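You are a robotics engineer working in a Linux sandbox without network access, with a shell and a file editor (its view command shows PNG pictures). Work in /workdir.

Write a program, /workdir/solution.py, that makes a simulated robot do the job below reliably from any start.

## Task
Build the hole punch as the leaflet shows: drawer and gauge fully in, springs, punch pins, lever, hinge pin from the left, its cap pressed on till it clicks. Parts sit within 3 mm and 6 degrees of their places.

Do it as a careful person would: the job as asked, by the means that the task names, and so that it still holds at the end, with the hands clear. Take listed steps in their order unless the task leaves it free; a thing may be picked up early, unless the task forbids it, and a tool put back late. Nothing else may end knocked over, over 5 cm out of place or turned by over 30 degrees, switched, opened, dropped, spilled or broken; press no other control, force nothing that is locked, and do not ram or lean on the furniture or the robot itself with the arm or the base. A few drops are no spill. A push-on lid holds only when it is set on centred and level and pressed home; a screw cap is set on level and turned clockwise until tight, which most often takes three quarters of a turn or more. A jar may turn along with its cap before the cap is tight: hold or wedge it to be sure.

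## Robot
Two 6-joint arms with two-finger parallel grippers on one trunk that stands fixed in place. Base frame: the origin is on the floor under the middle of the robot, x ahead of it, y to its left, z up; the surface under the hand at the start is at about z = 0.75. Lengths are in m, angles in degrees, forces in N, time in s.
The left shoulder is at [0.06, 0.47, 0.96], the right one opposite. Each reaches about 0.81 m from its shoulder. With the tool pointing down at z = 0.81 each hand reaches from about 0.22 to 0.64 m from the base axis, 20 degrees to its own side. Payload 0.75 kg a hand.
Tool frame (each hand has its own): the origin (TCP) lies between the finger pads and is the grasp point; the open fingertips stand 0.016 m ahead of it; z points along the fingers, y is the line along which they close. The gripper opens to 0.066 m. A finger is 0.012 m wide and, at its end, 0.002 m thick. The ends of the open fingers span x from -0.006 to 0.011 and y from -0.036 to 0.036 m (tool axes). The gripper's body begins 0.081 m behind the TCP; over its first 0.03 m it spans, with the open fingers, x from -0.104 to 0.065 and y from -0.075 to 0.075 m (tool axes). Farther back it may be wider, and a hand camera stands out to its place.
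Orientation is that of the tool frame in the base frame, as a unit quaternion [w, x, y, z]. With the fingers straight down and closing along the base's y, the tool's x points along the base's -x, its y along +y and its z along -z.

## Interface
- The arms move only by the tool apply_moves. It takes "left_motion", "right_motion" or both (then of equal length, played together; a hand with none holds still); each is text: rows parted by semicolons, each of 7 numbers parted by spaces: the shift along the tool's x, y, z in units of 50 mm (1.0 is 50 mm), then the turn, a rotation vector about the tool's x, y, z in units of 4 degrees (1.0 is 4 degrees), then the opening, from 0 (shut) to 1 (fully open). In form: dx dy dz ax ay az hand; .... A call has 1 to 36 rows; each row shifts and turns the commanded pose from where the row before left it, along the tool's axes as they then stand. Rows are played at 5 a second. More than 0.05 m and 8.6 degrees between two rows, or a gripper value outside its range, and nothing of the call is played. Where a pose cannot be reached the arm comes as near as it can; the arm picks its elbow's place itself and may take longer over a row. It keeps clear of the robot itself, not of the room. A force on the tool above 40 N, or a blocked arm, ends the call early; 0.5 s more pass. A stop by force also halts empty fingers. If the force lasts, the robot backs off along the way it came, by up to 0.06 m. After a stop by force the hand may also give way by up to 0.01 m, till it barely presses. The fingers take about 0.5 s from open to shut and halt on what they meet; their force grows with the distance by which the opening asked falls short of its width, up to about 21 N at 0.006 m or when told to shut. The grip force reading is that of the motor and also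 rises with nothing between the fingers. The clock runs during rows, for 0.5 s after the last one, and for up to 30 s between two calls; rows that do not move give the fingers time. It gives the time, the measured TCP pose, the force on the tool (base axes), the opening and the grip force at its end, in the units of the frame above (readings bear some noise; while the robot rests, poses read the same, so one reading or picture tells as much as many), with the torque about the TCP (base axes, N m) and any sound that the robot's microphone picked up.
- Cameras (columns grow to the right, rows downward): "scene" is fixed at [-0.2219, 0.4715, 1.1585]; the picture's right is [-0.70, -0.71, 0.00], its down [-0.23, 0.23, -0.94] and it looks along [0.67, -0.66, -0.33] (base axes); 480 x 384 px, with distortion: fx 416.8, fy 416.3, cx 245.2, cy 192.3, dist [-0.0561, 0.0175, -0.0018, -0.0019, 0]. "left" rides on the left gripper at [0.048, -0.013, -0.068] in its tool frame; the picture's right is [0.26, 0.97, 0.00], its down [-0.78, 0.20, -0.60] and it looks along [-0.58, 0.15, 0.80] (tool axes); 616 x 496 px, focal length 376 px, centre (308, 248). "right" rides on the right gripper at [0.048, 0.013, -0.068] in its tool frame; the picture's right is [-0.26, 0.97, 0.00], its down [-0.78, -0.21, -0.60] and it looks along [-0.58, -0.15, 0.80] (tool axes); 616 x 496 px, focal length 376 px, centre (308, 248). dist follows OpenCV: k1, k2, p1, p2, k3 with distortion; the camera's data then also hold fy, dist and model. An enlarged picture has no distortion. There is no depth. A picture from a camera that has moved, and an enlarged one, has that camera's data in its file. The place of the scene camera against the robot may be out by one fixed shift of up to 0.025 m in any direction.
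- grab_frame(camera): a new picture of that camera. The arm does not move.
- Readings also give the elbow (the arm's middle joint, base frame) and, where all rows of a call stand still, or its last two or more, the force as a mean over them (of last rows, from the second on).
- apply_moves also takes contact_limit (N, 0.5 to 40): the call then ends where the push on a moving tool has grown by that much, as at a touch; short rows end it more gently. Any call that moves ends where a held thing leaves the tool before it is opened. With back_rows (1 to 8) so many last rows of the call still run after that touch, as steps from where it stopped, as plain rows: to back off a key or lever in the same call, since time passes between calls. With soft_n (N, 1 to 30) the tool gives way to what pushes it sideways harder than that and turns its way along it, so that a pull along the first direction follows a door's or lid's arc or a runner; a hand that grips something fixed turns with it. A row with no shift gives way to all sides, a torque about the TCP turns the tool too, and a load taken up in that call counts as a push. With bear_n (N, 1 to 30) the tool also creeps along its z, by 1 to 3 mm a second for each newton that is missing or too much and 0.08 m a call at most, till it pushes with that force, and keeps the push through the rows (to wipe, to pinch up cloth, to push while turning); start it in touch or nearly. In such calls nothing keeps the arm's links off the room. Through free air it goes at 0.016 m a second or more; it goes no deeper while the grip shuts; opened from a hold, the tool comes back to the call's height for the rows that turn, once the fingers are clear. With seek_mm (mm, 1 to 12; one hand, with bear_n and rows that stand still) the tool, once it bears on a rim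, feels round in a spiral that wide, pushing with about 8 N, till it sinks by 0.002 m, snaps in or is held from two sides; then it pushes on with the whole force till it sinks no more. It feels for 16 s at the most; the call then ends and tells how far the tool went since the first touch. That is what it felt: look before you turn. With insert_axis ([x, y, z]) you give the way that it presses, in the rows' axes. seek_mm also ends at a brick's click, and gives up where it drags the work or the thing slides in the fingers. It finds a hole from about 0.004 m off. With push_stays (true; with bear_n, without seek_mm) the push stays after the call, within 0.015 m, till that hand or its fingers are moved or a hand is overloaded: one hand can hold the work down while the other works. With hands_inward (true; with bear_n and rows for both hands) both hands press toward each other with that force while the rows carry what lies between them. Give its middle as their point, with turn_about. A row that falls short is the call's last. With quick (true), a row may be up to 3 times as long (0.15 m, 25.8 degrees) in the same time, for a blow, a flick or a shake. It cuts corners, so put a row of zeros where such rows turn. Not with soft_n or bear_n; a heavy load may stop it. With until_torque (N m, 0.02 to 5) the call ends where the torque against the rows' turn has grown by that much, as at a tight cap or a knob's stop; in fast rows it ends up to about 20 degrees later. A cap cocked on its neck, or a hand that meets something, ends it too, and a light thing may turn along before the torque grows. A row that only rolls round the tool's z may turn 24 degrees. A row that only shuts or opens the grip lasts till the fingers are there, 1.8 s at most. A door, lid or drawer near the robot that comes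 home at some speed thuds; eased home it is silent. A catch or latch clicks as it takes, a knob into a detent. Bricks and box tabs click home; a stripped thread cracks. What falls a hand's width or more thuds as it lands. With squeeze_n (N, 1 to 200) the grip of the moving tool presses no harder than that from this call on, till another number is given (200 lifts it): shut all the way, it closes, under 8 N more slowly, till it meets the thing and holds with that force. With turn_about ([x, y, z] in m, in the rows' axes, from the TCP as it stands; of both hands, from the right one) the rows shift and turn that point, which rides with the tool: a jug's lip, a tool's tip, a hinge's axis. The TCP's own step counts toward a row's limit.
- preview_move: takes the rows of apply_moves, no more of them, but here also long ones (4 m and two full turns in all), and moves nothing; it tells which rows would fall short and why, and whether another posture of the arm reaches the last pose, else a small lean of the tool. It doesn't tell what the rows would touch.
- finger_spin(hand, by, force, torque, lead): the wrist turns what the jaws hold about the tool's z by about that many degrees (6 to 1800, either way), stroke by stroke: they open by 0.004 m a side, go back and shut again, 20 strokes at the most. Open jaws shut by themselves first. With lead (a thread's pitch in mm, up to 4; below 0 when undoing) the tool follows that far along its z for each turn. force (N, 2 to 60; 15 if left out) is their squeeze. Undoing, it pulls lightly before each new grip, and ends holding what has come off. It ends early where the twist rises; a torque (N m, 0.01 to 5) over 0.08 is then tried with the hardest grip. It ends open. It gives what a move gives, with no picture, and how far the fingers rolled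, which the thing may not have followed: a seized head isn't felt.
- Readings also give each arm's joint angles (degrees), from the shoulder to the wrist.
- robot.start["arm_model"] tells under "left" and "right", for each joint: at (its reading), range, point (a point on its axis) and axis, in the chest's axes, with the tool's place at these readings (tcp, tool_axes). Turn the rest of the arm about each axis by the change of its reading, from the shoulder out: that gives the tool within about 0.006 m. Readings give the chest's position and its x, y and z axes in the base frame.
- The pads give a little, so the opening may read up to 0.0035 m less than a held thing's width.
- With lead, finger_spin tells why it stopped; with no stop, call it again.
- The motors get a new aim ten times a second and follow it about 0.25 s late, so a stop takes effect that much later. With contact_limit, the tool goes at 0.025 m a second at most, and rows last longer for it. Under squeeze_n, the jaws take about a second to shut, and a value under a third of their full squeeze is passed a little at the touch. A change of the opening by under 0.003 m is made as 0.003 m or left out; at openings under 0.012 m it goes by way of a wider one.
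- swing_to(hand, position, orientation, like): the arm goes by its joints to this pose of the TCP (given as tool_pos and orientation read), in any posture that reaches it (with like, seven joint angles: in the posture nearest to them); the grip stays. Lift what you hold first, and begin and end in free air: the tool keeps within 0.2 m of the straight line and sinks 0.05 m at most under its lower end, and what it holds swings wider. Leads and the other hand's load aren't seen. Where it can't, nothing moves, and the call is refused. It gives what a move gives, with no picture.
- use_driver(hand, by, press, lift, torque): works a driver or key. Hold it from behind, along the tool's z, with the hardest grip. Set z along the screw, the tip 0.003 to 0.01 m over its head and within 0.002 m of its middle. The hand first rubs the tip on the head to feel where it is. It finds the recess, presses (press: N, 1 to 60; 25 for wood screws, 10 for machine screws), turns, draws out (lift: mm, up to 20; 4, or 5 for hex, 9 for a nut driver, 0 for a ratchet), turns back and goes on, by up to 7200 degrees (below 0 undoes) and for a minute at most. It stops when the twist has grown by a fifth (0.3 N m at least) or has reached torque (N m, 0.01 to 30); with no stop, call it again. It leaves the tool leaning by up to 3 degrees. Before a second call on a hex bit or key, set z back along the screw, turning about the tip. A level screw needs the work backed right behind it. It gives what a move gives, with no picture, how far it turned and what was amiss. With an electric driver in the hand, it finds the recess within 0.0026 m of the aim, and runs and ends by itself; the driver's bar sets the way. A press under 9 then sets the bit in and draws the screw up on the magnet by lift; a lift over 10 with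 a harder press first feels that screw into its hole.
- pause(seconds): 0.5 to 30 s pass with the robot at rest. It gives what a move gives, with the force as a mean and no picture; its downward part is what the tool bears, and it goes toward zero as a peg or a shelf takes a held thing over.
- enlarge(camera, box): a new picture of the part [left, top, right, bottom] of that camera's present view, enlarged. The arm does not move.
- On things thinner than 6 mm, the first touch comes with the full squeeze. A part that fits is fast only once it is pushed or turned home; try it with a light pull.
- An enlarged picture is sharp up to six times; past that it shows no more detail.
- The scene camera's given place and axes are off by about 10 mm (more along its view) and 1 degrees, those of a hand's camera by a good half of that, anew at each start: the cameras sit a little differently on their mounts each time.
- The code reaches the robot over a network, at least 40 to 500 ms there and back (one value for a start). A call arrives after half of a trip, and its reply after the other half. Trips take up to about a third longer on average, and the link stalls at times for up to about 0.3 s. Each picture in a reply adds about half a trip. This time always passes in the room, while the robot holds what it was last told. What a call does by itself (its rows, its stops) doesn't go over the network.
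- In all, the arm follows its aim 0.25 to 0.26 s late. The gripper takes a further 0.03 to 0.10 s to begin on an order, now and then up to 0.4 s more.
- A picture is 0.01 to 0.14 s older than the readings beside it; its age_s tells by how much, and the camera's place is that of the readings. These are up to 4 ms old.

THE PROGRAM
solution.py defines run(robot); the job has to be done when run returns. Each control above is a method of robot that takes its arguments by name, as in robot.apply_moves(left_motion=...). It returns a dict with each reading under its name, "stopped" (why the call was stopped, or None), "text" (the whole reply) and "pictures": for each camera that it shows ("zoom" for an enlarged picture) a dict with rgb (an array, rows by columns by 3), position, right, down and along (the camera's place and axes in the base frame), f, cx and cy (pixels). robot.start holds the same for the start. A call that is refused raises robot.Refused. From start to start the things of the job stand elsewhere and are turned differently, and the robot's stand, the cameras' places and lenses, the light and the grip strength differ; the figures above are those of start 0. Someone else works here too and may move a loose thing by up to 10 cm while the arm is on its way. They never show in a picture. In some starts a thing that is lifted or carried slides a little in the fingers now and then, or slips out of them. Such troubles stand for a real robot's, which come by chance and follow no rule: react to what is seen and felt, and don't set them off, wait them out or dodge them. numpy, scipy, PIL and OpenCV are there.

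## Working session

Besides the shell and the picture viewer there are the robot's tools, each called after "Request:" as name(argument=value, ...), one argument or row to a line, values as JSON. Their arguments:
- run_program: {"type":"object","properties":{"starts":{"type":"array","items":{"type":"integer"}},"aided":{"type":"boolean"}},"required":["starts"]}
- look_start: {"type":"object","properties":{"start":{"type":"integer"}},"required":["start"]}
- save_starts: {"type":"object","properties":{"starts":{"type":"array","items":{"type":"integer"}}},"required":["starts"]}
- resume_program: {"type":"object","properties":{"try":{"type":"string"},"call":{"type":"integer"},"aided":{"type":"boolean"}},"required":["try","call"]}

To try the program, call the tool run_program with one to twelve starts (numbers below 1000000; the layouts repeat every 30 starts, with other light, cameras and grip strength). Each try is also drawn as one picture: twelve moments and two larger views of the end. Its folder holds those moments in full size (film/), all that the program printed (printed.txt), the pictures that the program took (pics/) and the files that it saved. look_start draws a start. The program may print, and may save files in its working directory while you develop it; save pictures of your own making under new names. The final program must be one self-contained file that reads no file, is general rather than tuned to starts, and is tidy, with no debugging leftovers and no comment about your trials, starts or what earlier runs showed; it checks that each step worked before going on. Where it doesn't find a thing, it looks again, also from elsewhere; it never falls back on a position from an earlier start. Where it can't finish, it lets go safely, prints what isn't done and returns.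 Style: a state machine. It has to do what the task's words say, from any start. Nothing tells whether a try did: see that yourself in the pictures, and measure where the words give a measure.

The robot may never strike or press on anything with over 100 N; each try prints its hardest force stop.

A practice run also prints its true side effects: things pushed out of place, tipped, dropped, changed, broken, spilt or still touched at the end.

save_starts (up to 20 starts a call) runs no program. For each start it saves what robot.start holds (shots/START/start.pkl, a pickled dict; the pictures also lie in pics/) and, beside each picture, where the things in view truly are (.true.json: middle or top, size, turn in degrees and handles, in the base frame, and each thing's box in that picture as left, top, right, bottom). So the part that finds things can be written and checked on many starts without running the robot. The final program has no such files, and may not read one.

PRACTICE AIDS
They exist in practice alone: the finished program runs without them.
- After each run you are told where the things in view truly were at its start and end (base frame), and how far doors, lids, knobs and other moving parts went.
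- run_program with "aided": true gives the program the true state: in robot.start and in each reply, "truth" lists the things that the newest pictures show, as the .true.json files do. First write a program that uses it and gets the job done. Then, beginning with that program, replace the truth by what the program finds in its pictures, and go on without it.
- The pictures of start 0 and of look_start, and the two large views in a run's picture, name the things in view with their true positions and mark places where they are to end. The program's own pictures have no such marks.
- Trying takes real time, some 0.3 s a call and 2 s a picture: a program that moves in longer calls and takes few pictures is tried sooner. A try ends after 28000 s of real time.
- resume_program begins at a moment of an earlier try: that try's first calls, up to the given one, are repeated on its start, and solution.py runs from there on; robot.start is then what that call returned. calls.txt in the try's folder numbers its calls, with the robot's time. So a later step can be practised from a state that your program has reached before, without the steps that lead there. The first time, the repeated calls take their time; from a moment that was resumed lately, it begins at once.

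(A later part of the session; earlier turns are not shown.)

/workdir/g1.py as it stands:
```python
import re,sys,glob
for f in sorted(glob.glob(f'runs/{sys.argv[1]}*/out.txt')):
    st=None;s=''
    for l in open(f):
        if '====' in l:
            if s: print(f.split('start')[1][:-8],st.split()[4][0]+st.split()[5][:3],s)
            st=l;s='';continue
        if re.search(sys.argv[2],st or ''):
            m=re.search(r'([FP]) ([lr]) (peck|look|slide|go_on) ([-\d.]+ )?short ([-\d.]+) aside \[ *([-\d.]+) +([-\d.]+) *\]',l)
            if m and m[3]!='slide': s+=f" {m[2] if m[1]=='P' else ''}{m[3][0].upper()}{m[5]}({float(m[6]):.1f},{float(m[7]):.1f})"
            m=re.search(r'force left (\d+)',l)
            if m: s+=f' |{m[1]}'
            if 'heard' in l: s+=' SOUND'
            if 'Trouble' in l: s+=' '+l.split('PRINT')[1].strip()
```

Request:
run_program(
  starts=[71,95,78,33,45,50,51,54],
)

```text
start 71: the program ran to its end; ended at 1030 s after 564 calls; force stops 0; side effects: none; picture: runs/039_start71/film.png
truly, at the start (base frame, m): chip drawer middle [0.286, -0.41, 0.769], turned -51.0 degrees; paper gauge middle [0.284, 0.192, 0.773], turned -70.0 degrees; return spring middle [0.449, 0.017, 0.771], turned 168.0 degrees; punch pin middle [0.411, -0.103, 0.783], turned 169.0 degrees; return spring middle [0.447, 0.119, 0.771], turned -7.0 degrees; punch pin middle [0.466, -0.224, 0.783], turned 12.0 degrees; punch lever middle [0.379, 0.225, 0.779], turned -90.0 degrees; hinge pin middle [0.384, -0.316, 0.774], turned 0.0 degrees; pin cap middle [0.44, -0.328, 0.774], turned -157.0 degrees; punch base middle [0.325, -0.05, 0.806], turned -90.0 degrees; punch parts board middle [0.345, -0.05, 0.765], turned -90.0 degrees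; punch leaflet middle [0.601, -0.036, 0.883], turned -90.0 degrees
truly, at the end (base frame, m): chip drawer middle [0.339, -0.064, 0.775], turned -90.0 degrees; paper gauge middle [0.292, -0.034, 0.782], turned -90.0 degrees; return spring middle [0.339, -0.087, 0.812], turned 168.0 degrees; punch pin middle [0.34, -0.016, 0.808], turned -163.0 degrees; return spring middle [0.34, -0.017, 0.812], turned -12.0 degrees; punch pin middle [0.339, -0.087, 0.808], turned 159.0 degrees; punch lever middle [0.325, -0.052, 0.838], turned -90.0 degrees; hinge pin middle [0.369, -0.052, 0.84], turned 0.0 degrees; punch base middle [0.326, -0.052, 0.806], turned -90.0 degrees; punch parts board middle [0.345, -0.05, 0.765], turned -90.0 degrees
truly, parts that move: white-clipped folder cover turns from 0 (shut) to 182 (open) degrees: -0 at the start, -0 to -0 on the way, -0 at the end; navy folder cover turns from 0 (shut) to 182 (open) degrees: -0 at the start, -0 to -0 on the way, -0 at the end
The hole punch is built.

start 95: the program ran to its end; ended at 1368 s after 547 calls; force stops 0; side effects: none; picture: runs/039_start95/film.png
truly, at the start (base frame, m): chip drawer middle [0.291, -0.4, 0.771], turned -141.0 degrees; paper gauge middle [0.277, 0.187, 0.773], turned 93.0 degrees; return spring middle [0.469, -0.037, 0.771], turned 99.0 degrees; punch pin middle [0.439, -0.222, 0.783], turned 53.0 degrees; return spring middle [0.436, 0.05, 0.771], turned -23.0 degrees; punch pin middle [0.437, -0.325, 0.783], turned -90.0 degrees; punch lever middle [0.379, 0.125, 0.779], turned -90.0 degrees; hinge pin middle [0.384, -0.416, 0.774], turned 0.0 degrees; pin cap middle [0.44, -0.428, 0.774], turned -157.0 degrees; punch base middle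 [0.325, -0.15, 0.806], turned -90.0 degrees; punch parts board middle [0.345, -0.15, 0.765], turned -90.0 degrees; punch leaflet middle [0.603, -0.13, 0.883], turned -90.0 degrees
truly, at the end (base frame, m): chip drawer middle [0.34, -0.162, 0.775], turned -89.0 degrees; paper gauge middle [0.292, -0.132, 0.782], turned -89.0 degrees; return spring middle [0.34, -0.115, 0.812], turned 112.0 degrees; punch pin middle [0.439, -0.222, 0.783], turned 53.0 degrees; return spring middle [0.356, -0.107, 0.81], turned -70.0 degrees; punch pin middle [0.437, -0.325, 0.783], turned -90.0 degrees; punch lever middle [0.379, 0.125, 0.779], turned -90.0 degrees; hinge pin middle [0.384, -0.416, 0.774], turned 0.0 degrees; pin cap middle [0.44, -0.428, 0.774], turned -157.0 degrees; punch base middle [0.326, -0.15, 0.806], turned -89.0 degrees; punch parts board middle [0.345, -0.15, 0.765], turned -90.0 degrees; punch leaflet middle [0.603, -0.13, 0.883], turned -90.0 degrees; index card middle [0.61, 0.22, 0.751], turned -87.0 degrees
truly, parts that move: white-clipped folder cover turns from 0 (shut) to 182 (open) degrees: -0 at the start, -0 to -0 on the way, -0 at the end
Trouble in check: the left spring sits wrongly
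Trouble in pick: the right spring is not where it was
Trouble in locate: the right spring is nowhere to be seen
Trouble in locate: the right spring is nowhere to be seen
Trouble in locate: the right spring is nowhere to be seen
Trouble in locate: the right spring is nowhere to be seen
Trouble in locate: the right spring is nowhere to be seen
Not done: right spring, left pin, right pin, lever, hinge pin, cap

start 78: the program ran to its end; ended at 1098 s after 592 calls; force stops 0; side effects: none; picture: runs/039_start78/film.png
truly, at the start (base frame, m): chip drawer middle [0.361, -0.147, 0.771], turned 79.0 degrees; paper gauge middle [0.371, 0.407, 0.771], turned -62.0 degrees; return spring middle [0.559, 0.168, 0.771], turned -90.0 degrees; punch pin middle [0.532, -0.02, 0.783], turned 156.0 degrees; return spring middle [0.561, 0.224, 0.771], turned -123.0 degrees; punch pin middle [0.517, -0.118, 0.777], turned 133.0 degrees; punch lever middle [0.479, 0.325, 0.779], turned -90.0 degrees; hinge pin middle [0.484, -0.216, 0.774], turned 0.0 degrees; pin cap middle [0.54, -0.228, 0.774], turned -157.0 degrees; punch base middle [0.425, 0.05, 0.806], turned -90.0 degrees; punch parts board middle [0.445, 0.05, 0.765], turned -90.0 degrees; stationery drawer middle [0.414, 0.1, 0.637], slid to 0.0 (shut 0.0, open 0.27); punch leaflet middle [0.704, 0.062, 0.883], turned -88.0 degrees
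truly, at the end (base frame, m): paper gauge middle [0.392, 0.067, 0.782], turned -90.0 degrees; return spring middle [0.439, 0.014, 0.812], turned -101.0 degrees; punch pin middle [0.439, 0.084, 0.808], turned 138.0 degrees; return spring middle [0.439, 0.084, 0.812], turned -130.0 degrees; punch pin middle [0.439, 0.014, 0.808], turned 151.0 degrees; punch lever middle [0.424, 0.049, 0.838], turned -90.0 degrees; hinge pin middle [0.469, 0.049, 0.84], turned 0.0 degrees; punch base middle [0.425, 0.049, 0.806], turned -90.0 degrees
truly, parts that move: stationery drawer slides from 0 (shut) to 270 (open) mm: 0 at the start, 0 to 0 on the way, 0 at the end; white-clipped folder cover turns from 0 (shut) to 182 (open) degrees: -0 at the start, -0 to -0 on the way, -0 at the end; manila folder cover turns from 0 (shut) to 182 (open) degrees: -0 at the start, -0 to -0 on the way, -0 at the end; navy folder cover turns from 0 (shut) to 182 (open) degrees: -0 at the start, -0 to -0 on the way, -0 at the end
Trouble in pick: the left spring is not where it was
The hole punch is built.

start 33: the program ran to its end; ended at 2146 s after 1061 calls; force stops 0; side effects: none; picture: runs/039_start33/film.png
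truly, at the start (base frame, m): chip drawer middle [0.266, -0.256, 0.771], turned -94.0 degrees; paper gauge middle [0.28, 0.324, 0.769], turned 106.0 degrees; return spring middle [0.43, 0.06, 0.771], turned 113.0 degrees; punch pin middle [0.472, -0.195, 0.783], turned 51.0 degrees; return spring middle [0.444, 0.113, 0.771], turned 89.0 degrees; punch pin middle [0.437, -0.225, 0.783], turned -90.0 degrees; punch lever middle [0.379, 0.225, 0.779], turned -90.0 degrees; hinge pin middle [0.385, -0.316, 0.774], turned 0.0 degrees; pin cap middle [0.44, -0.328, 0.774], turned -157.0 degrees; punch base middle [0.325, -0.05, 0.806], turned -90.0 degrees; punch parts board middle [0.345, -0.05, 0.765], turned -90.0 degrees; punch leaflet middle [0.605, -0.069, 0.883], turned -87.0 degrees; index card middle [0.61, 0.32, 0.751], turned -87.0 degrees
truly, at the end (base frame, m): chip drawer middle [0.357, -0.066, 0.775], turned -94.0 degrees; paper gauge middle [0.31, -0.032, 0.782], turned -94.0 degrees; return spring middle [0.355, -0.089, 0.812], turned 125.0 degrees; punch pin middle [0.355, -0.089, 0.808], turned -78.0 degrees; punch lever middle [0.343, -0.053, 0.838], turned -94.0 degrees; hinge pin middle [0.387, -0.055, 0.84], turned 176.0 degrees; pin cap middle [0.383, -0.12, 0.84], turned 152.0 degrees; index card middle [0.61, 0.32, 0.751], turned -87.0 degrees; punch base middle [0.343, -0.053, 0.806], turned -94.0 degrees; punch parts board middle [0.345, -0.05, 0.765], turned -90.0 degrees
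truly, parts that move: white-clipped folder cover turns from 0 (shut) to 182 (open) degrees: -0 at the start, -0 to -0 on the way, -0 at the end; navy folder cover turns from 0 (shut) to 182 (open) degrees: -0 at the start, -0 to -0 on the way, -0 at the end
Trouble in press: the cap has not clicked
Trouble in press: the cap has not clicked
Trouble in press: the cap has not clicked
Trouble in press: the cap has not clicked
Trouble in press: the cap has not clicked
Trouble in press: the robot stopped: stopped in row 5 (left hand): the arm was blocked (hand on something outside); the commanded pose is now the measured one
Trouble in press: the robot stopped: stopped in row 5 (left hand): the arm was blocked (hand on something outside); the commanded pose is now the measured one
Not done: hinge pin, cap

start 45: the program ran to its end; ended at 1329 s after 639 calls; force stops 0; side effects: none; picture: runs/039_start45/film.png
truly, at the start (base frame, m): chip drawer middle [0.286, -0.331, 0.771], turned -81.0 degrees; return spring middle [0.456, -0.01, 0.771], turned -84.0 degrees; punch pin middle [0.426, -0.16, 0.783], turned 164.0 degrees; return spring middle [0.462, 0.107, 0.771], turned -157.0 degrees; punch pin middle [0.42, -0.284, 0.783], turned -63.0 degrees; punch lever middle [0.379, 0.175, 0.779], turned -90.0 degrees; hinge pin middle [0.384, -0.366, 0.774], turned 0.0 degrees; pin cap middle [0.44, -0.378, 0.774], turned -157.0 degrees; punch base middle [0.325, -0.1, 0.806], turned -90.0 degrees; punch parts board middle [0.345, -0.1, 0.765], turned -90.0 degrees; punch leaflet middle [0.607, -0.109, 0.883], turned -91.0 degrees; index card middle [0.61, 0.27, 0.751], turned -87.0 degrees
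truly, at the end (base frame, m): chip drawer middle [0.341, -0.115, 0.775], turned -91.0 degrees; paper gauge middle [0.293, -0.084, 0.782], turned -91.0 degrees; return spring middle [0.34, -0.137, 0.812], turned 170.0 degrees; punch pin middle [0.341, -0.068, 0.808], turned 44.0 degrees; return spring middle [0.34, -0.068, 0.812], turned -174.0 degrees; punch pin middle [0.34, -0.138, 0.808], turned -41.0 degrees; punch lever middle [0.326, -0.103, 0.838], turned -91.0 degrees; hinge pin middle [0.37, -0.103, 0.84], turned 179.0 degrees; pin cap middle [0.37, -0.168, 0.84], turned 176.0 degrees; punch base middle [0.327, -0.103, 0.806], turned -91.0 degrees; punch parts board middle [0.345, -0.1, 0.765], turned -90.0 degrees; punch leaflet middle [0.607, -0.109, 0.883], turned -91.0 degrees
truly, parts that move: white-clipped folder cover turns from 0 (shut) to 182 (open) degrees: -0 at the start, -0 to -0 on the way, -0 at the end; navy folder cover turns from 0 (shut) to 182 (open) degrees: -0 at the start, -0 to -0 on the way, -0 at the end
The hole punch is built.

start 50: the program ran to its end; ended at 1298 s after 641 calls; force stops 0; side effects: none; picture: runs/039_start50/film.png
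truly, at the start (base frame, m): chip drawer middle [0.255, -0.361, 0.771], turned -90.0 degrees; paper gauge middle [0.264, 0.161, 0.773], turned -55.0 degrees; return spring middle [0.467, 0.048, 0.771], turned 45.0 degrees; punch pin middle [0.464, -0.187, 0.783], turned -3.0 degrees; return spring middle [0.416, 0.102, 0.771], turned -95.0 degrees; punch lever middle [0.379, 0.175, 0.779], turned -90.0 degrees; hinge pin middle [0.384, -0.366, 0.774], turned 0.0 degrees; pin cap middle [0.44, -0.378, 0.774], turned -157.0 degrees; punch base middle [0.325, -0.1, 0.806], turned -90.0 degrees; punch parts board middle [0.345, -0.1, 0.765], turned -90.0 degrees; punch leaflet middle [0.595, -0.1, 0.883], turned -90.0 degrees; index card middle [0.61, 0.27, 0.751], turned -87.0 degrees
truly, at the end (base frame, m): chip drawer middle [0.34, -0.114, 0.775], turned -91.0 degrees; paper gauge middle [0.293, -0.083, 0.782], turned -91.0 degrees; return spring middle [0.339, -0.137, 0.812], turned -55.0 degrees; punch pin middle [0.341, -0.067, 0.808], turned -36.0 degrees; return spring middle [0.341, -0.066, 0.812], turned 6.0 degrees; punch pin middle [0.34, -0.136, 0.808], turned 120.0 degrees; punch lever middle [0.325, -0.102, 0.838], turned -91.0 degrees; hinge pin middle [0.37, -0.102, 0.84], turned -1.0 degrees; punch base middle [0.326, -0.101, 0.806], turned -91.0 degrees; punch parts board middle [0.345, -0.1, 0.765], turned -90.0 degrees; punch leaflet middle [0.595, -0.1, 0.883], turned -90.0 degrees
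truly, parts that move: white-clipped folder cover turns from 0 (shut) to 182 (open) degrees: -0 at the start, -0 to -0 on the way, -0 at the end; manila folder cover turns from 0 (shut) to 182 (open) degrees: -0 at the start, -0 to -0 on the way, -0 at the end; navy folder cover turns from 0 (shut) to 182 (open) degrees: -0 at the start, -0 to -0 on the way, -0 at the end
Trouble in pick: the robot stopped: stopped in row 7 (right hand): the held thing left the tool; the commanded pose is now the measured one
Trouble in relay: there is no way to take the cap
The hole punch is built.

start 51: the program ran to its end; ended at 1258 s after 676 calls; force stops 0; side effects: none; picture: runs/039_start51/film.png
truly, at the start (base frame, m): chip drawer middle [0.253, -0.343, 0.771], turned -90.0 degrees; paper gauge middle [0.243, 0.163, 0.773], turned -90.0 degrees; return spring middle [0.459, 0.001, 0.771], turned -72.0 degrees; punch pin middle [0.424, -0.191, 0.783], turned 31.0 degrees; return spring middle [0.402, 0.073, 0.771], turned -7.0 degrees; punch pin middle [0.437, -0.275, 0.783], turned -90.0 degrees; punch lever middle [0.379, 0.175, 0.779], turned -90.0 degrees; hinge pin middle [0.385, -0.366, 0.774], turned 0.0 degrees; pin cap middle [0.44, -0.378, 0.774], turned -157.0 degrees; punch base middle [0.325, -0.1, 0.806], turned -90.0 degrees; punch parts board middle [0.345, -0.1, 0.765], turned -90.0 degrees; punch leaflet middle [0.605, -0.096, 0.883], turned -92.0 degrees
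truly, at the end (base frame, m): chip drawer middle [0.345, -0.122, 0.775], turned -92.0 degrees; paper gauge middle [0.298, -0.089, 0.782], turned -93.0 degrees; return spring middle [0.343, -0.145, 0.812], turned 174.0 degrees; punch pin middle [0.347, -0.074, 0.808], turned -21.0 degrees; return spring middle [0.346, -0.075, 0.812], turned 43.0 degrees; punch pin middle [0.343, -0.145, 0.808], turned -62.0 degrees; punch lever middle [0.33, -0.108, 0.838], turned -92.0 degrees; hinge pin middle [0.375, -0.111, 0.84], turned -2.0 degrees; pin cap middle [0.372, -0.175, 0.84], turned 3.0 degrees; punch base middle [0.331, -0.109, 0.806], turned -92.0 degrees; punch parts board middle [0.345, -0.1, 0.765], turned -90.0 degrees; index card middle [0.61, 0.27, 0.751], turned -87.0 degrees
truly, parts that move: white-clipped folder cover turns from 0 (shut) to 182 (open) degrees: -0 at the start, -0 to -0 on the way, -0 at the end; manila folder cover turns from 0 (shut) to 182 (open) degrees: -0 at the start, -0 to -0 on the way, -0 at the end
Trouble in insert: the gauge has missed its opening
Trouble in insert: the robot stopped: refused: row 1 steps farther than a row can; nothing moved
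Trouble in check: the right spring sits wrongly
The hole punch is built.

start 54: the program ran to its end; ended at 1807 s after 859 calls; force stops 0; side effects: none; picture: runs/039_start54/film.png
truly, at the start (base frame, m): chip drawer middle [0.29, -0.234, 0.771], turned 126.0 degrees; paper gauge middle [0.243, 0.313, 0.773], turned -90.0 degrees; return spring middle [0.4, 0.176, 0.771], turned -5.0 degrees; punch pin middle [0.431, -0.051, 0.783], turned 11.0 degrees; return spring middle [0.45, 0.192, 0.771], turned -114.0 degrees; punch pin middle [0.437, -0.125, 0.783], turned -90.0 degrees; punch lever middle [0.379, 0.325, 0.779], turned -90.0 degrees; hinge pin middle [0.385, -0.216, 0.774], turned 0.0 degrees; punch base middle [0.325, 0.05, 0.806], turned -90.0 degrees; punch parts board middle [0.345, 0.05, 0.765], turned -90.0 degrees; punch leaflet middle [0.607, 0.025, 0.883], turned -90.0 degrees; index card middle [0.61, 0.42, 0.751], turned -87.0 degrees; rubber stamp middle [0.71, 0.43, 0.789], turned -85.0 degrees
truly, at the end (base frame, m): chip drawer middle [0.34, 0.034, 0.775], turned -90.0 degrees; paper gauge middle [0.291, 0.065, 0.782], turned -90.0 degrees; punch pin middle [0.34, 0.082, 0.808], turned -2.0 degrees; return spring middle [0.34, 0.081, 0.812], turned -150.0 degrees; punch lever middle [0.325, 0.046, 0.838], turned -90.0 degrees; hinge pin middle [0.37, 0.047, 0.84], turned -1.0 degrees; pin cap middle [0.369, -0.019, 0.84], turned 61.0 degrees; index card middle [0.61, 0.42, 0.751], turned -87.0 degrees; punch base middle [0.326, 0.047, 0.806], turned -90.0 degrees; punch parts board middle [0.345, 0.05, 0.765], turned -90.0 degrees
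truly, parts that move: white-clipped folder cover turns from 0 (shut) to 182 (open) degrees: -0 at the start, -0 to -0 on the way, -0 at the end; manila folder cover turns from 0 (shut) to 182 (open) degrees: -0 at the start, -0 to -0 on the way, -0 at the end; navy folder cover turns from 0 (shut) to 182 (open) degrees: -0 at the start, -0 to -0 on the way, -0 at the end
Trouble in press: the cap has not clicked
Trouble in press: the cap has not clicked
Trouble in press: the cap has not clicked
Trouble in press: the cap has not clicked
Trouble in press: the cap has not clicked
Trouble in press: the cap has not clicked
Trouble in press: the cap has not clicked
Not done: hinge pin, cap
```

```bash
cd /workdir; cat o.sh; python3 g1.py 039_start33 'cap' | cut -c1-1100; python3 g1.py 039_start54 'cap' | cut -c1-1100
```

```text
#!/bin/bash
# o.sh RUN [L]: short log
if [ -z "$2" ]; then cut -c1-175 /workdir/runs/$1/out.txt | sed 's/ sd \[.*//' | grep -v "^\[[0-9]*\] L"; else cut -c1-175 /workdir/runs/$1/out.txt | sed 's/ sd \[.*//'; fi
33 c('r  L23.4(-0.1,-1.6) lL13.4(-0.7,-0.0) lL-0.4(1.2,-0.4) L18.3(-1.9,0.5) L18.4(0.0,0.6) P14.6(1.3,-0.2) P14.0(-1.4,1.1) P14.5(1.8,-0.6) P14.3(-0.3,0.1) G7.7(-0.6,0.4) L7.6(-0.4,0.4) L2.3(0.5,0.3) lL-0.3(1.8,0.5)
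33 c('r  lL14.8(4.3,-0.6) lL-0.1(-0.4,0.7) rL13.7(2.0,1.2) rL0.9(0.7,-0.7) |2 lL-0.1(-0.3,1.2) rL0.8(0.7,-0.7) |4 lL-0.3(-0.1,0.9) rL0.7(0.2,-2.1) |6 lL-0.3(-0.1,1.1) rL0.6(0.5,-1.5) |8 lL-0.4(-0.1,1.4) rL0.6(0.9,-1.2) |10 lL-0.4(-0.1,2.1) rL0.7(1.1,-1.3) |12 lL-0.5(-0.0,2.0) rL0.2(0.9,-1.8) |14 lL-0.5(-0.0,2.0) rL0.1(1.0,-1.8) |16 lL-0.5(-0.1,2.0) rL-0.5(0.8,-2.0) |18 lL-0.4(-0.0,2.0) rL-0.2(0.8,-1.9) |20 lL-0.4(-0.0,2.0) rL-0.2(0.8,-1.9) |22 lL-0.4(-0.0,2.0) rL-0.2(0.8,-1.9) |24 lL-0.3(-0.0,2.0) rL-0.2(0.8,-2.1) |26 lL-0.3(0.0,2.1) rL-0.3(0.9,-2.1) |0 Trouble in press: the cap has not clicked
33 c('r  lL14.8(-0.6,-1.6) lL-0.5(1.0,-1.3) rL12.2(-1.6,0.7) rL-0.3(-0.0,-1.1) |2 lL-0.1(1.8,-0.4) rL-0.4(0.2,-1.4) |4 lL-0.2(1.8,-0.2) rL-0.5(-0.1,-1.6) |6 lL-0.3(1.9,-0.2) rL-0.5(-0.0,-1.6) |8 lL-0.5(1.9,-0.3) rL-0.5(0.1,-1.5) |10 lL-0.2(1.9,-0.3) rL-0.6(0.3,-1.6) |12 lL-0.1(1.9,-0.2) rL-0.7(0.3,-1.6) |14 lL0.0(1.8,-0.2) rL-0.8(0.3,-1.5) |16 lL0.1(1.8,-0.2) rL-1.2(0.4,-1.7) |18 lL0.2(1.8,-0.2) rL-1.3(0.3,-1.7) |20 lL0.1(1.8,-0.3) rL-1.0(0.3,-1.8) |22 lL0.1(1.8,-0.2) rL-1.0(0.2,-1.7) |24 lL0.1(1.8,-0.1) rL-1.1(0.2,-1.8) |26 lL0.0(1.8,-0.1) rL-1.1(0.2,-1.8) |0 Trouble in press: the cap has not clicked
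33 c('r  lL15.6(1.4,-3.1) lL0.0(0.6,-0.7) rL9.8(-0.5,0.4) rL-0.1(-0.3,2.0) |2 lL-0.4(1.3,-0.1) rL-0.0(-1.1,1.6) |4 lL-0.2(1.4,-0.1) rL-0.3(-1.4,1.0) |6 lL-0.3(1.2,-0.2) rL-0.4(-1.3,1.0) |8 lL-0.3(1.4,0.2) rL-0.3(-1.3,1.0) |10 lL-0.4(1.4,0.2) rL-0.3(-1.3,1.0) |12 lL-0.4(1.4,0.2) rL-0.3(-1.4,1.1) |14 lL-0.4(1.4,0.3) rL-0.3(-1.1,1.1) |16 lL-0.4(1.4,0.3) rL-0.4(-1.0,1.0) |18 lL-0.5(1.3,0.3) rL-0.3(-1.0,1.0) |20 lL-0.5(1.4,0.3) rL-0.2(-0.9,1.0) |22 lL-0.5(1.4,0.2) rL-0.4(-0.8,1.1) |24 lL-0.5(1.4,0.3) rL-0.4(-0.7,1.1) |0 Trouble in press: the cap has not clicked
33 c('r  lL13.1(2.1,1.4) lL-0.1(-1.1,-1.5) rL14.5(-1.9,0.0) rL0.1(2.7,1.0) |2 lL-0.5(0.1,-0.3) rL0.1(2.2,-0.0) |4 lL-0.4(0.1,-0.0) rL0.1(1.7,-0.0) |6 lL-0.4(0.1,-0.0) rL0.1(1.8,0.0) |8 lL-0.5(0.1,-0.0) rL0.1(2.3,0.0) |10 lL-0.5(0.1,0.1) rL0.1(2.8,0.4) |12 lL-0.5(0.0,0.1) rL0.0(2.9,0.1) |14 lL-0.6(0.1,-0.0) rL-0.0(2.9,0.0) |16 lL-0.6(0.0,0.1) rL0.1(2.9,0.1) |18 lL-0.7(-0.0,0.1) rL-0.0(2.9,-0.1) |20 lL-0.7(0.0,0.1) rL-0.0(3.0,-0.1) |22 lL-0.7(-0.0,0.1) rL-0.1(3.0,-0.1) |24 lL-0.7(0.0,0.1) rL-0.2(2.9,-0.1) |0 Trouble in press: the cap has not clicked
33 c('r  lL13.1(-0.8,-2.6) lL-0.2(0.4,-0.1) rL10.9(1.3,0.4) rL0.6(2.2,1.1) |2 lL-0.2(0.8,0.6) rL0.2(2.0,0.5) |4 lL-0.3(0.8,0.6) rL0.1(2.5,0.1) |6 lL-0.4(1.0,1.2) rL0.1(1.4,0.3) |8 lL-0.4(0.9,1.2) rL0.0(2.0,0.1) |10 lL-0.4(0.9,1.1) rL0.0(2.6,0.1) |12 lL-0.6(0.9,1.2) rL0.2(2.7,0.1) |14 lL-0.9(0.9,1.1) rL0.2(2.6,0.1) |16 lL-0.9(1.0,1.1) rL0.1(2.3,0.2) |18 lL-0.9(1.0,1.3) rL0.1(2.7,0.5) |20 lL-1.0(1.0,1.2) rL0.1(2.7,0.4) |22 lL-1.0(0.9,1.2) rL0.1(2.8,0.3) |24 lL-0.8(0.8,1.3) rL0.0(2.7,0.1) |0 Trouble in press: the cap has not clicked
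33 c('r  lL11.8(-0.5,-1.3) lL-0.2(2.0,-0.5) rL10.5(2.8,1.8) rL0.0(0.3,0.0) |2 lL-0.2(1.2,0.2) rL0.1(0.1,-0.5) |4 lL-0.3(2.3,0.7) rL-0.1(-0.3,-0.9) |6 lL-0.4(2.3,0.2) rL-0.1(-0.3,-1.0) |8 lL-0.3(2.3,0.2) rL-0.2(-0.2,-1.1) |10 lL-0.2(2.3,0.3) rL-0.3(-0.1,-1.1) |12 lL-0.2(2.3,0.1) rL-0.2(0.3,-1.6) |14 lL-0.3(2.3,0.1) rL-0.2(0.7,-1.2) |16 lL-0.3(2.3,0.3) rL-0.1(0.7,-1.1) |18 lL-0.4(2.3,0.7) rL-0.1(0.8,-1.0) |20 lL-0.4(2.3,0.7) rL-0.2(0.8,-1.0) |22 lL-0.4(2.3,0.7) rL-0.2(0.8,-1.2) |24 lL-0.4(2.3,0.7) rL-0.2(0.6,-1.1) |26 |0 Trouble in press: the robot stopped: stopped in row 5 (left hand): the arm was blocked (hand on something outside); the commanded pose is now the measured one
33 c('r  lL13.7(1.2,-0.3) lL0.1(1.4,-0.1) rL11.8(-2.2,3.2) rL0.1(-0.4,-0.5) |2 lL-0.1(1.1,1.1) rL0.2(-0.3,-0.1) |4 lL-0.2(2.1,1.1) rL0.1(-0.6,-0.3) |6 lL-0.3(2.2,1.0) rL-0.0(-1.2,-0.4) |8 lL-0.3(2.3,0.9) rL0.0(-1.2,-0.3) |10 lL-0.3(2.2,0.9) rL-0.2(-0.1,-0.8) |12 lL-0.3(2.2,0.9) rL-0.2(-0.1,-0.9) |14 lL-0.2(2.1,1.0) rL-0.2(-0.1,-0.9) |16 lL-0.2(2.1,1.2) rL-0.2(-0.1,-1.1) |18 lL-0.2(2.1,1.3) rL-0.3(-0.1,-1.2) |20 lL-0.2(2.1,1.7) rL-0.1(-0.1,-1.2) |22 lL-0.2(2.1,1.7) rL-0.1(-0.1,-1.1) |24 lL-0.2(2.1,1.7) rL-0.2(-0.0,-1.2) |26 |0 Trouble in press: the robot stopped: stopped in row 5 (left hand): the arm was blocked (hand on something outside); the commanded pose is now the measured one
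54 c('r  L22.6(2.2,-1.7) lL12.8(-0.8,-1.0) lL-0.2(0.2,-2.3) L18.4(0.3,-1.9) L18.0(0.1,0.6) P14.1(-0.2,1.1) P15.0(-0.5,0.5) G6.7(0.2,0.5) L6.6(0.4,0.5) L3.0(0.0,0.4) lL-0.3(1.7,-0.9)
54 c('r  lL12.5(-1.6,-0.6) lL-0.4(1.3,-0.8) rL13.6(-0.7,1.2) rL0.4(0.4,-0.2) |2 lL-0.1(2.9,0.4) rL0.3(0.8,-0.5) |4 lL-0.0(2.7,0.4) rL0.0(1.5,-0.4) |6 lL-0.1(2.1,1.2) rL-0.0(1.4,-1.5) |8 lL-0.1(2.7,1.6) rL-0.2(1.6,-1.3) |10 lL-0.0(3.4,2.0) rL-0.4(1.6,-1.3) |12 lL-0.1(3.7,2.7) rL-0.4(1.6,-1.4) |0 Trouble in press: the cap has not clicked
54 c('r  lL14.7(2.3,0.1) lL-0.4(2.5,-1.1) rL13.3(0.5,0.3) rL0.6(1.6,0.7) |2 lL-0.3(0.6,-0.4) rL0.6(1.0,0.3) |4 lL-0.4(1.8,-0.2) rL0.4(-0.4,0.2) |6 lL-0.4(2.0,0.5) rL0.2(-0.2,-1.1) |8 lL-0.6(3.3,1.3) rL0.3(1.0,-1.4) |10 lL-0.8(2.3,1.3) rL0.2(1.3,-1.3) |12 lL-0.7(2.7,1.6) rL-0.0(1.6,-1.4) |14 lL-0.6(4.0,2.2) rL-0.1(1.6,-1.4) |0 Trouble in press: the cap has not clicked
54 c('r  lL14.4(1.0,-2.1) lL-0.2(1.8,-1.9) rL13.6(0.6,1.0) rL0.2(1.3,0.6) |2 lL0.1(2.4,-0.2) rL0.2(1.4,0.3) |4 lL0.0(2.0,0.1) rL0.1(1.5,0.1) |6 lL-0.4(4.3,1.2) rL0.0(1.6,0.3) |0 Trouble in press: the cap has not clicked
54 c('r  lL14.6(-0.7,-0.3) lL-0.4(2.1,-0.6) rL12.7(0.6,2.1) rL0.3(1.8,-0.7) |2 lL-0.1(2.6,0.2) rL0.3(2.2,-1.0) |4 lL-0.3(2.3,0.9) rL0.3(2.2,-1.0) |6 lL-0.5(2.5,1.9) rL0.2(1.9,-0.7) |8 lL-0.4(3.5,2.5) rL0.1(2.1,-1.3) |0 Trouble in press: the cap has not clicked
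54 c('r  lL14.3(-0.8,-1.9) lL-0.1(0.6,-0.7) rL13.2(0.0,1.5) rL0.6(2.3,-0.6) |2 lL-0.4(1.9,0.7) rL0.4(1.6,-0.7) |4 lL-0.5(3.6,1.3) rL0.3(1.0,-0.6) |6 lL-0.5(2.8,1.0) rL0.3(2.2,-1.4) |8 lL-0.4(3.2,2.2) rL0.2(2.3,-1.6) |10 lL-0.3(3.6,2.3) rL-0.0(2.5,-1.7) |0 Trouble in press: the cap has not clicked
54 c('r  lL13.3(0.5,-1.8) lL-0.3(1.8,0.2) rL12.6(0.2,-1.1) rL0.3(1.1,1.0) |2 lL-0.2(1.7,1.4) rL0.3(1.7,0.6) |4 lL-0.3(2.1,1.7) rL0.2(1.7,0.5) |6 lL-0.3(1.4,1.5) rL0.0(1.7,-0.3) |8 lL-0.3(2.8,2.6) rL0.1(1.8,-0.7) |10 lL-0.6(4.1,3.7) rL0.0(1.8,-0.8) |0 Trouble in press: the cap has not clicked
54 c('r  lL13.9(0.2,-1.1) lL-0.1(0.8,-1.4) rL14.0(0.4,-0.0) rL0.6(2.0,1.1) |2 lL-0.3(0.9,-0.5) rL0.6(1.7,1.1) |4 lL-0.5(1.4,-0.1) rL0.4(1.4,0.9) |6 lL-0.5(3.5,1.0) rL0.2(1.5,-0.4) |8 lL-0.6(3.3,1.2) rL0.2(2.2,-0.5) |10 lL-0.5(2.5,1.1) rL0.0(3.0,-0.7) |12 lL-0.5(2.9,1.8) rL-0.1(3.1,-0.8) |14 lL-0.4(3.7,2.2) rL-0.2(3.2,-0.8) |0 Trouble in press: the cap has not clicked
```

```bash
cd /workdir && grep -H "heard" runs/039_*/out.txt | cut -c1-200; python3 g1.py 039_ 'press cap' | grep -v -E '^(33|54)' | cut -c1-900
```

```text
runs/039_start45/out.txt:[619] TEXT heard: snap
runs/039_start50/out.txt:[619] TEXT heard: snap
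runs/039_start51/out.txt:[656] TEXT heard: snap
runs/039_start71/out.txt:[545] TEXT heard: snap
runs/039_start78/out.txt:[572] TEXT heard: snap
45 c('r  lL11.8(2.9,0.2) lL0.1(0.3,0.4) rL13.8(-1.1,0.5) rL0.8(1.1,0.1) |2 lL-0.1(0.5,0.8) rL0.7(0.9,-0.6) |4 lL-0.2(0.2,0.7) rL0.6(1.2,-0.7) |6 lL-0.3(0.4,1.4) rL0.5(1.1,-0.9) |8 lL-0.3(0.5,1.5) rL0.2(1.3,-1.0) |10 lL-0.3(0.5,1.5) rL-0.1(1.5,-1.1) |12 SOUND |0
50 c('r  lL14.3(-2.1,-1.6) lL-0.0(0.8,0.0) rL12.9(-1.1,-0.1) rL0.6(0.7,0.6) |2 lL-0.6(1.4,0.8) rL0.5(0.4,0.3) |4 lL-0.6(1.1,0.7) rL0.4(0.5,0.3) |6 lL-0.6(1.3,0.9) rL0.1(-0.1,-1.3) |8 lL-0.7(1.2,1.2) rL0.2(0.2,-1.5) |10 lL-0.7(1.2,1.2) rL0.1(0.7,-1.4) |12 lL-0.7(1.2,1.2) rL-0.0(0.8,-1.3) |14 lL-0.7(1.3,1.2) rL-0.3(0.7,-1.3) |16 lL-0.6(1.2,1.1) rL-0.4(0.7,-1.6) |18 SOUND |0
51 c('r  lL12.9(-1.5,0.1) lL-0.2(-0.4,-0.5) rL12.9(0.3,0.9) rL0.2(0.6,0.4) |2 lL-0.2(-0.2,-0.1) rL0.0(0.5,0.3) |4 lL-0.2(-0.8,-0.3) rL-0.3(0.5,-0.5) |6 lL-0.4(-0.7,0.5) rL-0.4(1.0,-0.6) |8 lL-0.5(-0.6,0.5) rL-0.5(1.0,-0.7) |10 lL-0.4(-0.4,0.5) rL-0.6(1.0,-0.7) |12 lL-0.3(-0.1,0.3) rL-0.7(1.0,-1.2) |14 lL-0.2(-0.2,0.5) rL-0.9(1.1,-1.2) |16 SOUND |0
71 c('r  lL11.3(-0.3,-0.1) lL0.1(2.6,-2.9) rL14.8(-0.2,1.5) rL1.1(0.9,0.2) |2 lL-0.0(1.4,-1.8) rL1.3(0.9,0.0) |4 lL0.0(1.4,-1.7) rL0.7(0.5,-1.3) |6 lL-0.0(1.6,-1.0) rL0.7(0.7,-1.2) |8 lL-0.0(2.1,-1.1) rL0.7(0.7,-1.4) |10 lL-0.1(2.3,-1.0) rL0.5(0.8,-1.3) |12 SOUND |0
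78 c('r  lL11.3(-1.3,-0.7) lL-0.0(1.3,-0.7) rL13.4(-0.3,0.4) rL0.7(0.9,-0.3) |2 lL-0.3(1.8,0.4) rL0.8(1.1,-1.0) |4 lL-0.4(1.9,0.7) rL0.8(0.6,-0.3) |6 lL-0.5(2.1,0.8) rL0.4(0.6,-0.9) |8 lL-0.6(2.1,1.2) rL0.4(0.7,-1.1) |10 lL-0.6(2.0,1.2) rL0.1(1.6,-1.3) |12 SOUND |0
```

```bash
cd /workdir && ls runs/039_start33 | grep -v pkl; grep -c . runs/039_start33/calls.txt; grep -i -E "snap|click|heard" runs/039_start33/calls.txt runs/039_start45/calls.txt | head; sed -n '600,603p' runs/039_start45/calls.txt | cut -c1-300; awk '/==== S.* press/{c++} c==1' runs/039_start33/out.txt | grep -v '\] L' | cut -c1-230 | head -60
```

```text
calls.txt
film
film.png
out.txt
pics
printed.txt
solution.py
track.txt
1061
600 1266.1 s grab_frame
601 1268.8 s apply_moves
602 1271.3 s apply_moves
603 1271.6 s grab_frame
[571] ==== S44 press cap ('right', 20) cpu 161 t 1229.0
[573]    P l look short 14.8 aside [ 4.3 -0.6] rot [-0.3  0.1 -0.5] F [ 3.3 -1.  -2.9] base [ 0.53 -0.9 ] 0.3 play [-0.56 -0.26 -0.15 -0.05 -0.   -0.16]
[576]    P l slide -1.0 short 0.2 aside [-0.3  0.9] rot [-0.1  0.  -0.2] F [-0.6  2.7  0.1]
[577]    P l look short -0.1 aside [-0.4  0.7] rot [ 0.  -0.  -0.1] F [-0.6  2.7  0.1] base [ 0.74 -0.99] 0.4 play [-0.47 -0.21 -0.24 -0.07 -0.01 -0.12]
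[577] pushed hinge pin left 80 -0.1 base [ 0.74 -0.99  0.54] [0.02 0.1  0.44]
[579]    P r look short 13.7 aside [2.  1.2] rot [ 0.3  0.5 -0.3] F [ 1.8  1.3 -1.3] base [ 0.68 -1.02] 0.4 play [-0.05 -0.26  0.17  0.03  0.02 -0.05]
[582]    P r slide -1.0 short 0.9 aside [ 0.5 -0.4] rot [ 0.  -0.1  0.1] F [-0.8 -2.3 -0.8]
[583]    P r look short 0.9 aside [ 0.7 -0.7] rot [0.1 0.  0.1] F [-0.8 -2.3 -0.8] base [ 0.69 -1.15] 0.4 play [-0.   -0.23  0.23  0.05  0.02 -0.03]
[583] pushed cap right 80 0.9 base [ 0.69 -1.15  0.54] [0.02 0.11 0.41]
[583]    force left 2
[583]    force right 2
[585]    P l look short -0.1 aside [-0.3  1.2] rot [ 0.1 -0.1  0.1] F [ 1.2  2.4 -3.3] base [ 0.85 -1.11] 0.5 play [-0.46 -0.42 -0.36 -0.06 -0.02 -0.1 ]
[586]    P r look short 0.8 aside [ 0.7 -0.7] rot [ 0.1  0.  -0.1] F [ 1.7 -2.  -2.3] base [ 0.77 -1.07] 0.4 play [ 0.1  -0.44  0.32  0.07  0.02 -0.03]
[586]    force left 4
[586]    force right 4
[588]    P l look short -0.3 aside [-0.1  0.9] rot [ 0.   0.1 -0.2] F [-0.8  6.1 -3.2] base [ 0.73 -0.95] 0.5 play [-0.49 -0.24 -0.44 -0.1  -0.02 -0.15]
[589]    P r look short 0.7 aside [ 0.2 -2.1] rot [ 0.1 -0.3 -0.1] F [ 0.5 -3.7  1.8] base [ 0.65 -0.86] 0.5 play [ 0.22 -0.26  0.37  0.1   0.05 -0.01]
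[589]    force left 6
[589]    force right 6
[591]    P l look short -0.3 aside [-0.1  1.1] rot [0.1 0.1 0.1] F [-0.4  7.7 -1.1] base [ 0.86 -0.85] 0.6 play [-0.32 -0.28 -0.75 -0.07 -0.03 -0.14]
[592]    P r look short 0.6 aside [ 0.5 -1.5] rot [ 0.2 -0.2 -0.1] F [ 0.  -6.3 -2.3] base [ 0.74 -0.84] 0.5 play [-0.03 -0.43  0.57  0.08  0.02  0.01]
[592]    force left 8
[592]    force right 8
[594]    P l look short -0.4 aside [-0.1  1.4] rot [-0.1  0.1  0. ] F [-1.  12.8 -2.8] base [ 0.81 -0.79] 0.6 play [-0.62 -0.43 -0.81 -0.11 -0.   -0.16]
[595]    P r look short 0.6 aside [ 0.9 -1.2] rot [ 0.2 -0.1 -0.1] F [  0.5 -10.9  -1.3] base [ 0.81 -0.74] 0.4 play [-0.13 -0.38  0.74  0.09  0.    0.01]
[595]    force left 10
[595]    force right 10
[597]    P l look short -0.4 aside [-0.1  2.1] rot [-0.1 -0.1  0.1] F [-1.5 13.4  0.7] base [ 0.97 -0.55] 0.6 play [-0.76 -0.59 -0.91 -0.08 -0.01 -0.12]
[598]    P r look short 0.7 aside [ 1.1 -1.3] rot [ 0.5 -0.2  0. ] F [  3.2 -11.5  -2.2] base [ 1.04 -0.44] 0.5 play [ 0.18 -0.35  0.75  0.05 -0.01  0.07]
[598]    force left 12
[598]    force right 12
[600]    P l look short -0.5 aside [-0.  2.] rot [-0.2 -0.2  0. ] F [-1.6 16.7 -1.1] base [ 1.01 -0.44] 0.6 play [-0.75 -0.65 -1.03 -0.1  -0.01 -0.11]
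[601]    P r look short 0.2 aside [ 0.9 -1.8] rot [ 0.4 -0.2 -0.1] F [ -4.6 -16.4   1. ] base [ 1.04 -0.43] 0.3 play [ 0.04 -0.05  1.08  0.11  0.03  0.  ]
[601]    force left 14
[601]    force right 14
[603]    P l look short -0.5 aside [-0.  2.] rot [-0.3 -0.2 -0.3] F [-3.5 20.1  0.9] base [ 1.14 -0.42] 0.5 play [-0.65 -0.58 -1.29 -0.08 -0.01 -0.14]
[604]    P r look short 0.1 aside [ 1.  -1.8] rot [ 0.4 -0.2 -0.1] F [  3.6 -15.3  -1.7] base [ 1.13 -0.32] 0.2 play [-0.51 -0.04  1.26  0.12  0.03  0.01]
[604]    force left 16
[604]    force right 16
[606]    P l look short -0.5 aside [-0.1  2. ] rot [-0.3 -0.2 -0.4] F [-5.5 22.7 -0.2] base [ 1.21 -0.29] 0.4 play [-0.55 -0.49 -1.42 -0.04 -0.04 -0.14]
[607]    P r look short -0.5 aside [ 0.8 -2. ] rot [ 0.5 -0.3 -0.1] F [  0.6 -18.4   1.8] base [ 1.28 -0.16] 0.3 play [-0.44 -0.12  1.22  0.13  0.    0.03]
[607]    force left 18
[607]    force right 18
[609]    P l look short -0.4 aside [-0.  2.] rot [-0.5 -0.2 -0.5] F [-1.4 24.3 -0.1] base [1.61 0.12] 0.3 play [-0.83 -0.78 -1.85 -0.02 -0.05 -0.12]
[610]    P r look short -0.2 aside [ 0.8 -1.9] rot [ 0.4 -0.4 -0. ] F [ -1.2 -24.5  -0.6] base [1.83 0.15] 0.1 play [-0.41 -0.21  1.43  0.09 -0.02  0.08]
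[610]    force left 20
[610]    force right 20
[612]    P l look short -0.4 aside [-0.  2.] rot [-0.6 -0.2 -0.6] F [-5.9 27.1  1.5] base [1.87 0.2 ] 0.2 play [-0.8  -0.65 -1.81  0.02 -0.07 -0.12]
[613]    P r look short -0.2 aside [ 0.8 -1.9] rot [ 0.5 -0.4  0. ] F [  0.7 -25.3  -0.3] base [2.05 0.2 ] 0.1 play [-0.48 -0.29  1.49  0.09 -0.04  0.09]
[613]    force left 22
[613]    force right 22
[615]    P l look short -0.4 aside [-0.  2.] rot [-0.6 -0.3 -0.5] F [-8.2 30.4  3.2] base [2.04 0.27] 0.2 play [-0.75 -0.55 -1.91  0.04 -0.08 -0.11]
[616]    P r look short -0.2 aside [ 0.8 -1.9] rot [ 0.6 -0.4  0.1] F [  0.1 -26.9   0.1] base [2.21 0.26] 0.2 play [-0.38 -0.35  1.54  0.08 -0.06  0.1 ]
[616]    force left 24
[616]    force right 24
[618]    P l look short -0.3 aside [-0.  2.] rot [-0.8 -0.3 -0.6] F [-2.2 31.1 -1.9] base [2.6  0.23] 0.2 play [-0.79 -0.87 -1.95 -0.1  -0.03 -0.05]
[619]    P r look short -0.2 aside [ 0.8 -2.1] rot [ 0.8 -0.5  0.2] F [ -3.  -31.6   1.3] base [3.01 0.18] 0.2 play [-0.53 -0.23  1.39  0.02 -0.06  0.13]
[619]    force left 26
[619]    force right 26
[621]    P l look short -0.3 aside [0.  2.1] rot [-0.7 -0.2 -0.9] F [-7.  34.7  0.4] base [3.06 0.05] 0.3 play [-0.77 -0.71 -1.84 -0.07 -0.04 -0.11]
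```

```bash
cd /workdir && awk '/==== S.* press/{c++} c==2' runs/039_start54/out.txt | grep -v -E 'force|P r look' | cut -c1-190 | head -44; grep -E "^(62[0-9]|63[0-9]) " runs/039_start54/track.txt | cut -c1-170 | head -8
```

```text
[561] ==== S50 press cap ('right', 20) cpu 115 t 1159.9
[563] L271 left z1.0 board:0.93/193(0.3,0.1d) base:0.78/158(0.5,0.0d)
[563]    P l look short 14.7 aside [2.3 0.1] rot [-0.3  0.3 -0.1] F [ 0.9  0.8 -0.9] base [ 0.58 -1.74] 0.1 play [-0.21 -0.09 -0.5  -0.02 -0.01  0.01]
[566]    P l slide -1.0 short -0.1 aside [ 2.5 -1.1] rot [-0.4  0.2 -0.2] F [ 2.8  0.1 -2.6]
[567] L272 left z1.0 board:0.95/177(0.1,0.0d) base:0.78/172(0.3,0.0d)
[567]    P l look short -0.4 aside [ 2.5 -1.1] rot [-0.5  0.3 -0.2] F [ 2.8  0.1 -2.6] base [ 0.61 -1.92] 0.1 play [-0.03 -0.1  -0.46 -0.02 -0.    0.02]
[567] pushed hinge pin left 72 -0.4 base [ 0.61 -1.92  0.46] [-0.02  0.13  0.1 ]
[569] L273 right z1.0 board:0.85/146(0.2,0.0d) base:0.65/91(0.6,0.1d)
[571]    P r slide -1.0 short 1.5 aside [1.8 0.9] rot [ 0.3  0.2 -0.2] F [ 4.5  2.9 -2.1]
[572] L274 right z1.0 board:0.85/146(0.0,0.0d) base:0.68/91(0.2,0.1d)
[572] pushed cap right 80 0.6 base [ 0.73 -2.03  0.45] [-0.02  0.14 -0.05]
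[574] L275 left z1.0 board:0.94/174(0.3,0.0d) base:0.76/170(0.3,0.2d)
[574]    P l look short -0.3 aside [ 0.6 -0.4] rot [-0.1  0.2  0.2] F [-2.   2.5 -0.2] base [ 0.72 -2.15] 0.1 play [-0.14 -0.2  -0.35  0.01 -0.01  0.03]
[575] L276 right z1.0 board:0.84/140(0.3,0.0d) base:0.69/92(0.3,0.1d)
[577] L277 left z1.0 board:0.95/177(0.2,0.1d) base:0.76/167(0.3,0.2d)
[577]    P l look short -0.4 aside [ 1.8 -0.2] rot [-0.4  0.2  0.1] F [ 3.6  3.6 -5.5] base [ 0.68 -2.26] 0.2 play [-0.05 -0.11 -0.28 -0.   -0.    0.04]
[578] L278 right z1.0 board:0.86/136(0.3,0.0d) base:0.69/93(0.2,0.1d)
[580] L279 left z1.0 board:0.94/176(0.3,0.1d) base:0.78/162(0.2,0.1d)
[580]    P l look short -0.4 aside [2.  0.5] rot [-0.5  0.   0. ] F [-1.4  8.4 -3.2] base [ 0.71 -2.38] 0.1 play [-0.01  0.02 -0.07 -0.01 -0.03  0.01]
[581] L280 right z1.0 board:0.86/136(0.2,0.1d) base:0.70/91(0.4,0.2d)
[583] L281 left z1.0 board:0.95/177(0.2,0.1d) base:0.82/151(0.3,0.1d)
[583]    P l look short -0.6 aside [3.3 1.3] rot [-0.9 -0.2 -0.2] F [-1.9  9.7  0.7] base [ 0.74 -2.52] 0.0 play [ 0.02  0.07 -0.05 -0.02 -0.02  0.02]
[584] L282 right z1.0 board:0.87/134(0.2,0.0d) base:0.69/89(0.4,0.2d)
[586] L283 left z1.0 board:0.94/175(0.2,0.1d) base:0.79/153(0.2,0.2d)
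[586]    P l look short -0.8 aside [2.3 1.3] rot [-0.6 -0.1 -0.3] F [-5.3 14.7  1.1] base [ 0.75 -2.5 ] -0.0 play [-0.11  0.21  0.17 -0.01 -0.04  0.01]
[587] L284 right z1.0 board:0.87/137(0.1,0.0d) base:0.68/89(0.3,0.2d)
[589] L285 left z1.0 board:0.94/176(0.2,0.1d) base:0.79/150(0.3,0.2d)
[589]    P l look short -0.7 aside [2.7 1.6] rot [-0.6 -0.2 -0.2] F [-0.7 13.9  0. ] base [ 0.84 -2.71] -0.1 play [-0.14  0.25  0.22  0.02 -0.02  0.04]
[590] L286 right z1.0 board:0.85/135(0.2,0.1d) base:0.67/90(0.3,0.2d)
[592] L287 left z1.0 board:0.94/184(0.4,0.1d) base:0.79/136(0.6,0.2d)
[592]    P l look short -0.6 aside [4.  2.2] rot [-0.9 -0.3 -0.4] F [-0.4 17.8 -1.3] base [ 1.1  -3.05] -0.1 play [0.09 0.35 0.41 0.01 0.01 0.02]
[593] L288 right z1.0 board:0.86/134(0.2,0.0d) base:0.68/90(0.2,0.1d)
[596] PRINT Trouble in press: the cap has not clicked
[596] ==== S51 recover cap ('right', 20) cpu 119 t 1220.0
[604] L289 left z1.0 board:0.96/490(0.9,0.2d) base:0.88/194(1.1,0.2d)
[605] ==== S52 choose cap ('right', 20) cpu 119 t 1253.5
[605] ==== S53 check hinge pin ('right', 20) cpu 119 t 1253.5
[606] watch left True [-45.94 126.68 232.67]
[607] L290 left z1.0 board:0.97/426(0.7,0.1d) base:0.79/265(0.3,0.1d) hinge pin:0.77/42(0.8,0.7d)
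[608] L291 left z5.0 board:0.99/53(0.2,0.0d) base:0.70/392(0.1,0.1d) hinge pin:0.90/223(1.1,0.7d)
[610] watch right True [-111.18   43.75  189.65]
[611] L292 right z1.0 board:0.89/325(0.3,0.1d) base:0.73/223(0.3,0.1d) hinge pin:0.67/27(0.2,0.0d)
[612] L293 right z5.0 board:0.86/232(0.1,0.1d) base:0.78/187(0.1,0.1d) hinge pin:0.82/141(0.1,0.1d)
[612] examine hinge pin True [0.45 0.71 0.49]
620 l 8 [ -24   34  122 -105   64  159] res [-0.05  0.06 -0.01  0.09 -0.03 -0.05] mm [-0.54 -0.2  -0.63] F [-2.8  0.8 -0.9]
621 l 8 [ -25   34  121 -106   63  158] res [ 0.16  0.07 -0.15  0.16 -0.44 -0.17] mm [ 1.82  1.06 -1.46] F [-0.9  0.8 -2.1]
624 r 38 [  36   42  110  113   67 -151] res [-0.25 -0.12 -0.   -0.49 -0.21  0.17] mm [ 1.04 -1.47 -0.28] F [ 0.   0.3 -4. ]
626 r 7 [  37   42  109  113   66 -151] res [-0.08 -0.08  0.02 -0.02 -0.34 -0.1 ] mm [ 1.1  -0.51 -0.44] F [ 2.6  1.7 -1.1]
627 r 8 [  38   43  108  114   65 -150] res [-0.25 -0.05  0.08 -0.21 -0.1   0.08] mm [ 1.21 -1.61 -0.51] F [ 0.3 -1.5 -1.2]
629 l 5 [ -25   34  121 -106   63  158] res [ 0.53  0.05 -0.1   0.03 -0.46 -0.01] mm [ 4.2   3.16 -1.45] F [ 4.1  0.6 -2.7]
629 r 5 [  38   43  108  114   65 -151] res [-0.63  0.07 -0.06 -0.18 -0.31  0.26] mm [ 4.96 -3.27 -1.55] F [ 4.6 -0.7 -3.3]
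632 l 5 [ -25   34  121 -106   63  158] res [ 1.09  0.02  0.05  0.39 -0.54 -0.13] mm [ 5.97  6.75 -2.42] F [-0.5  5.7 -0.9]
```

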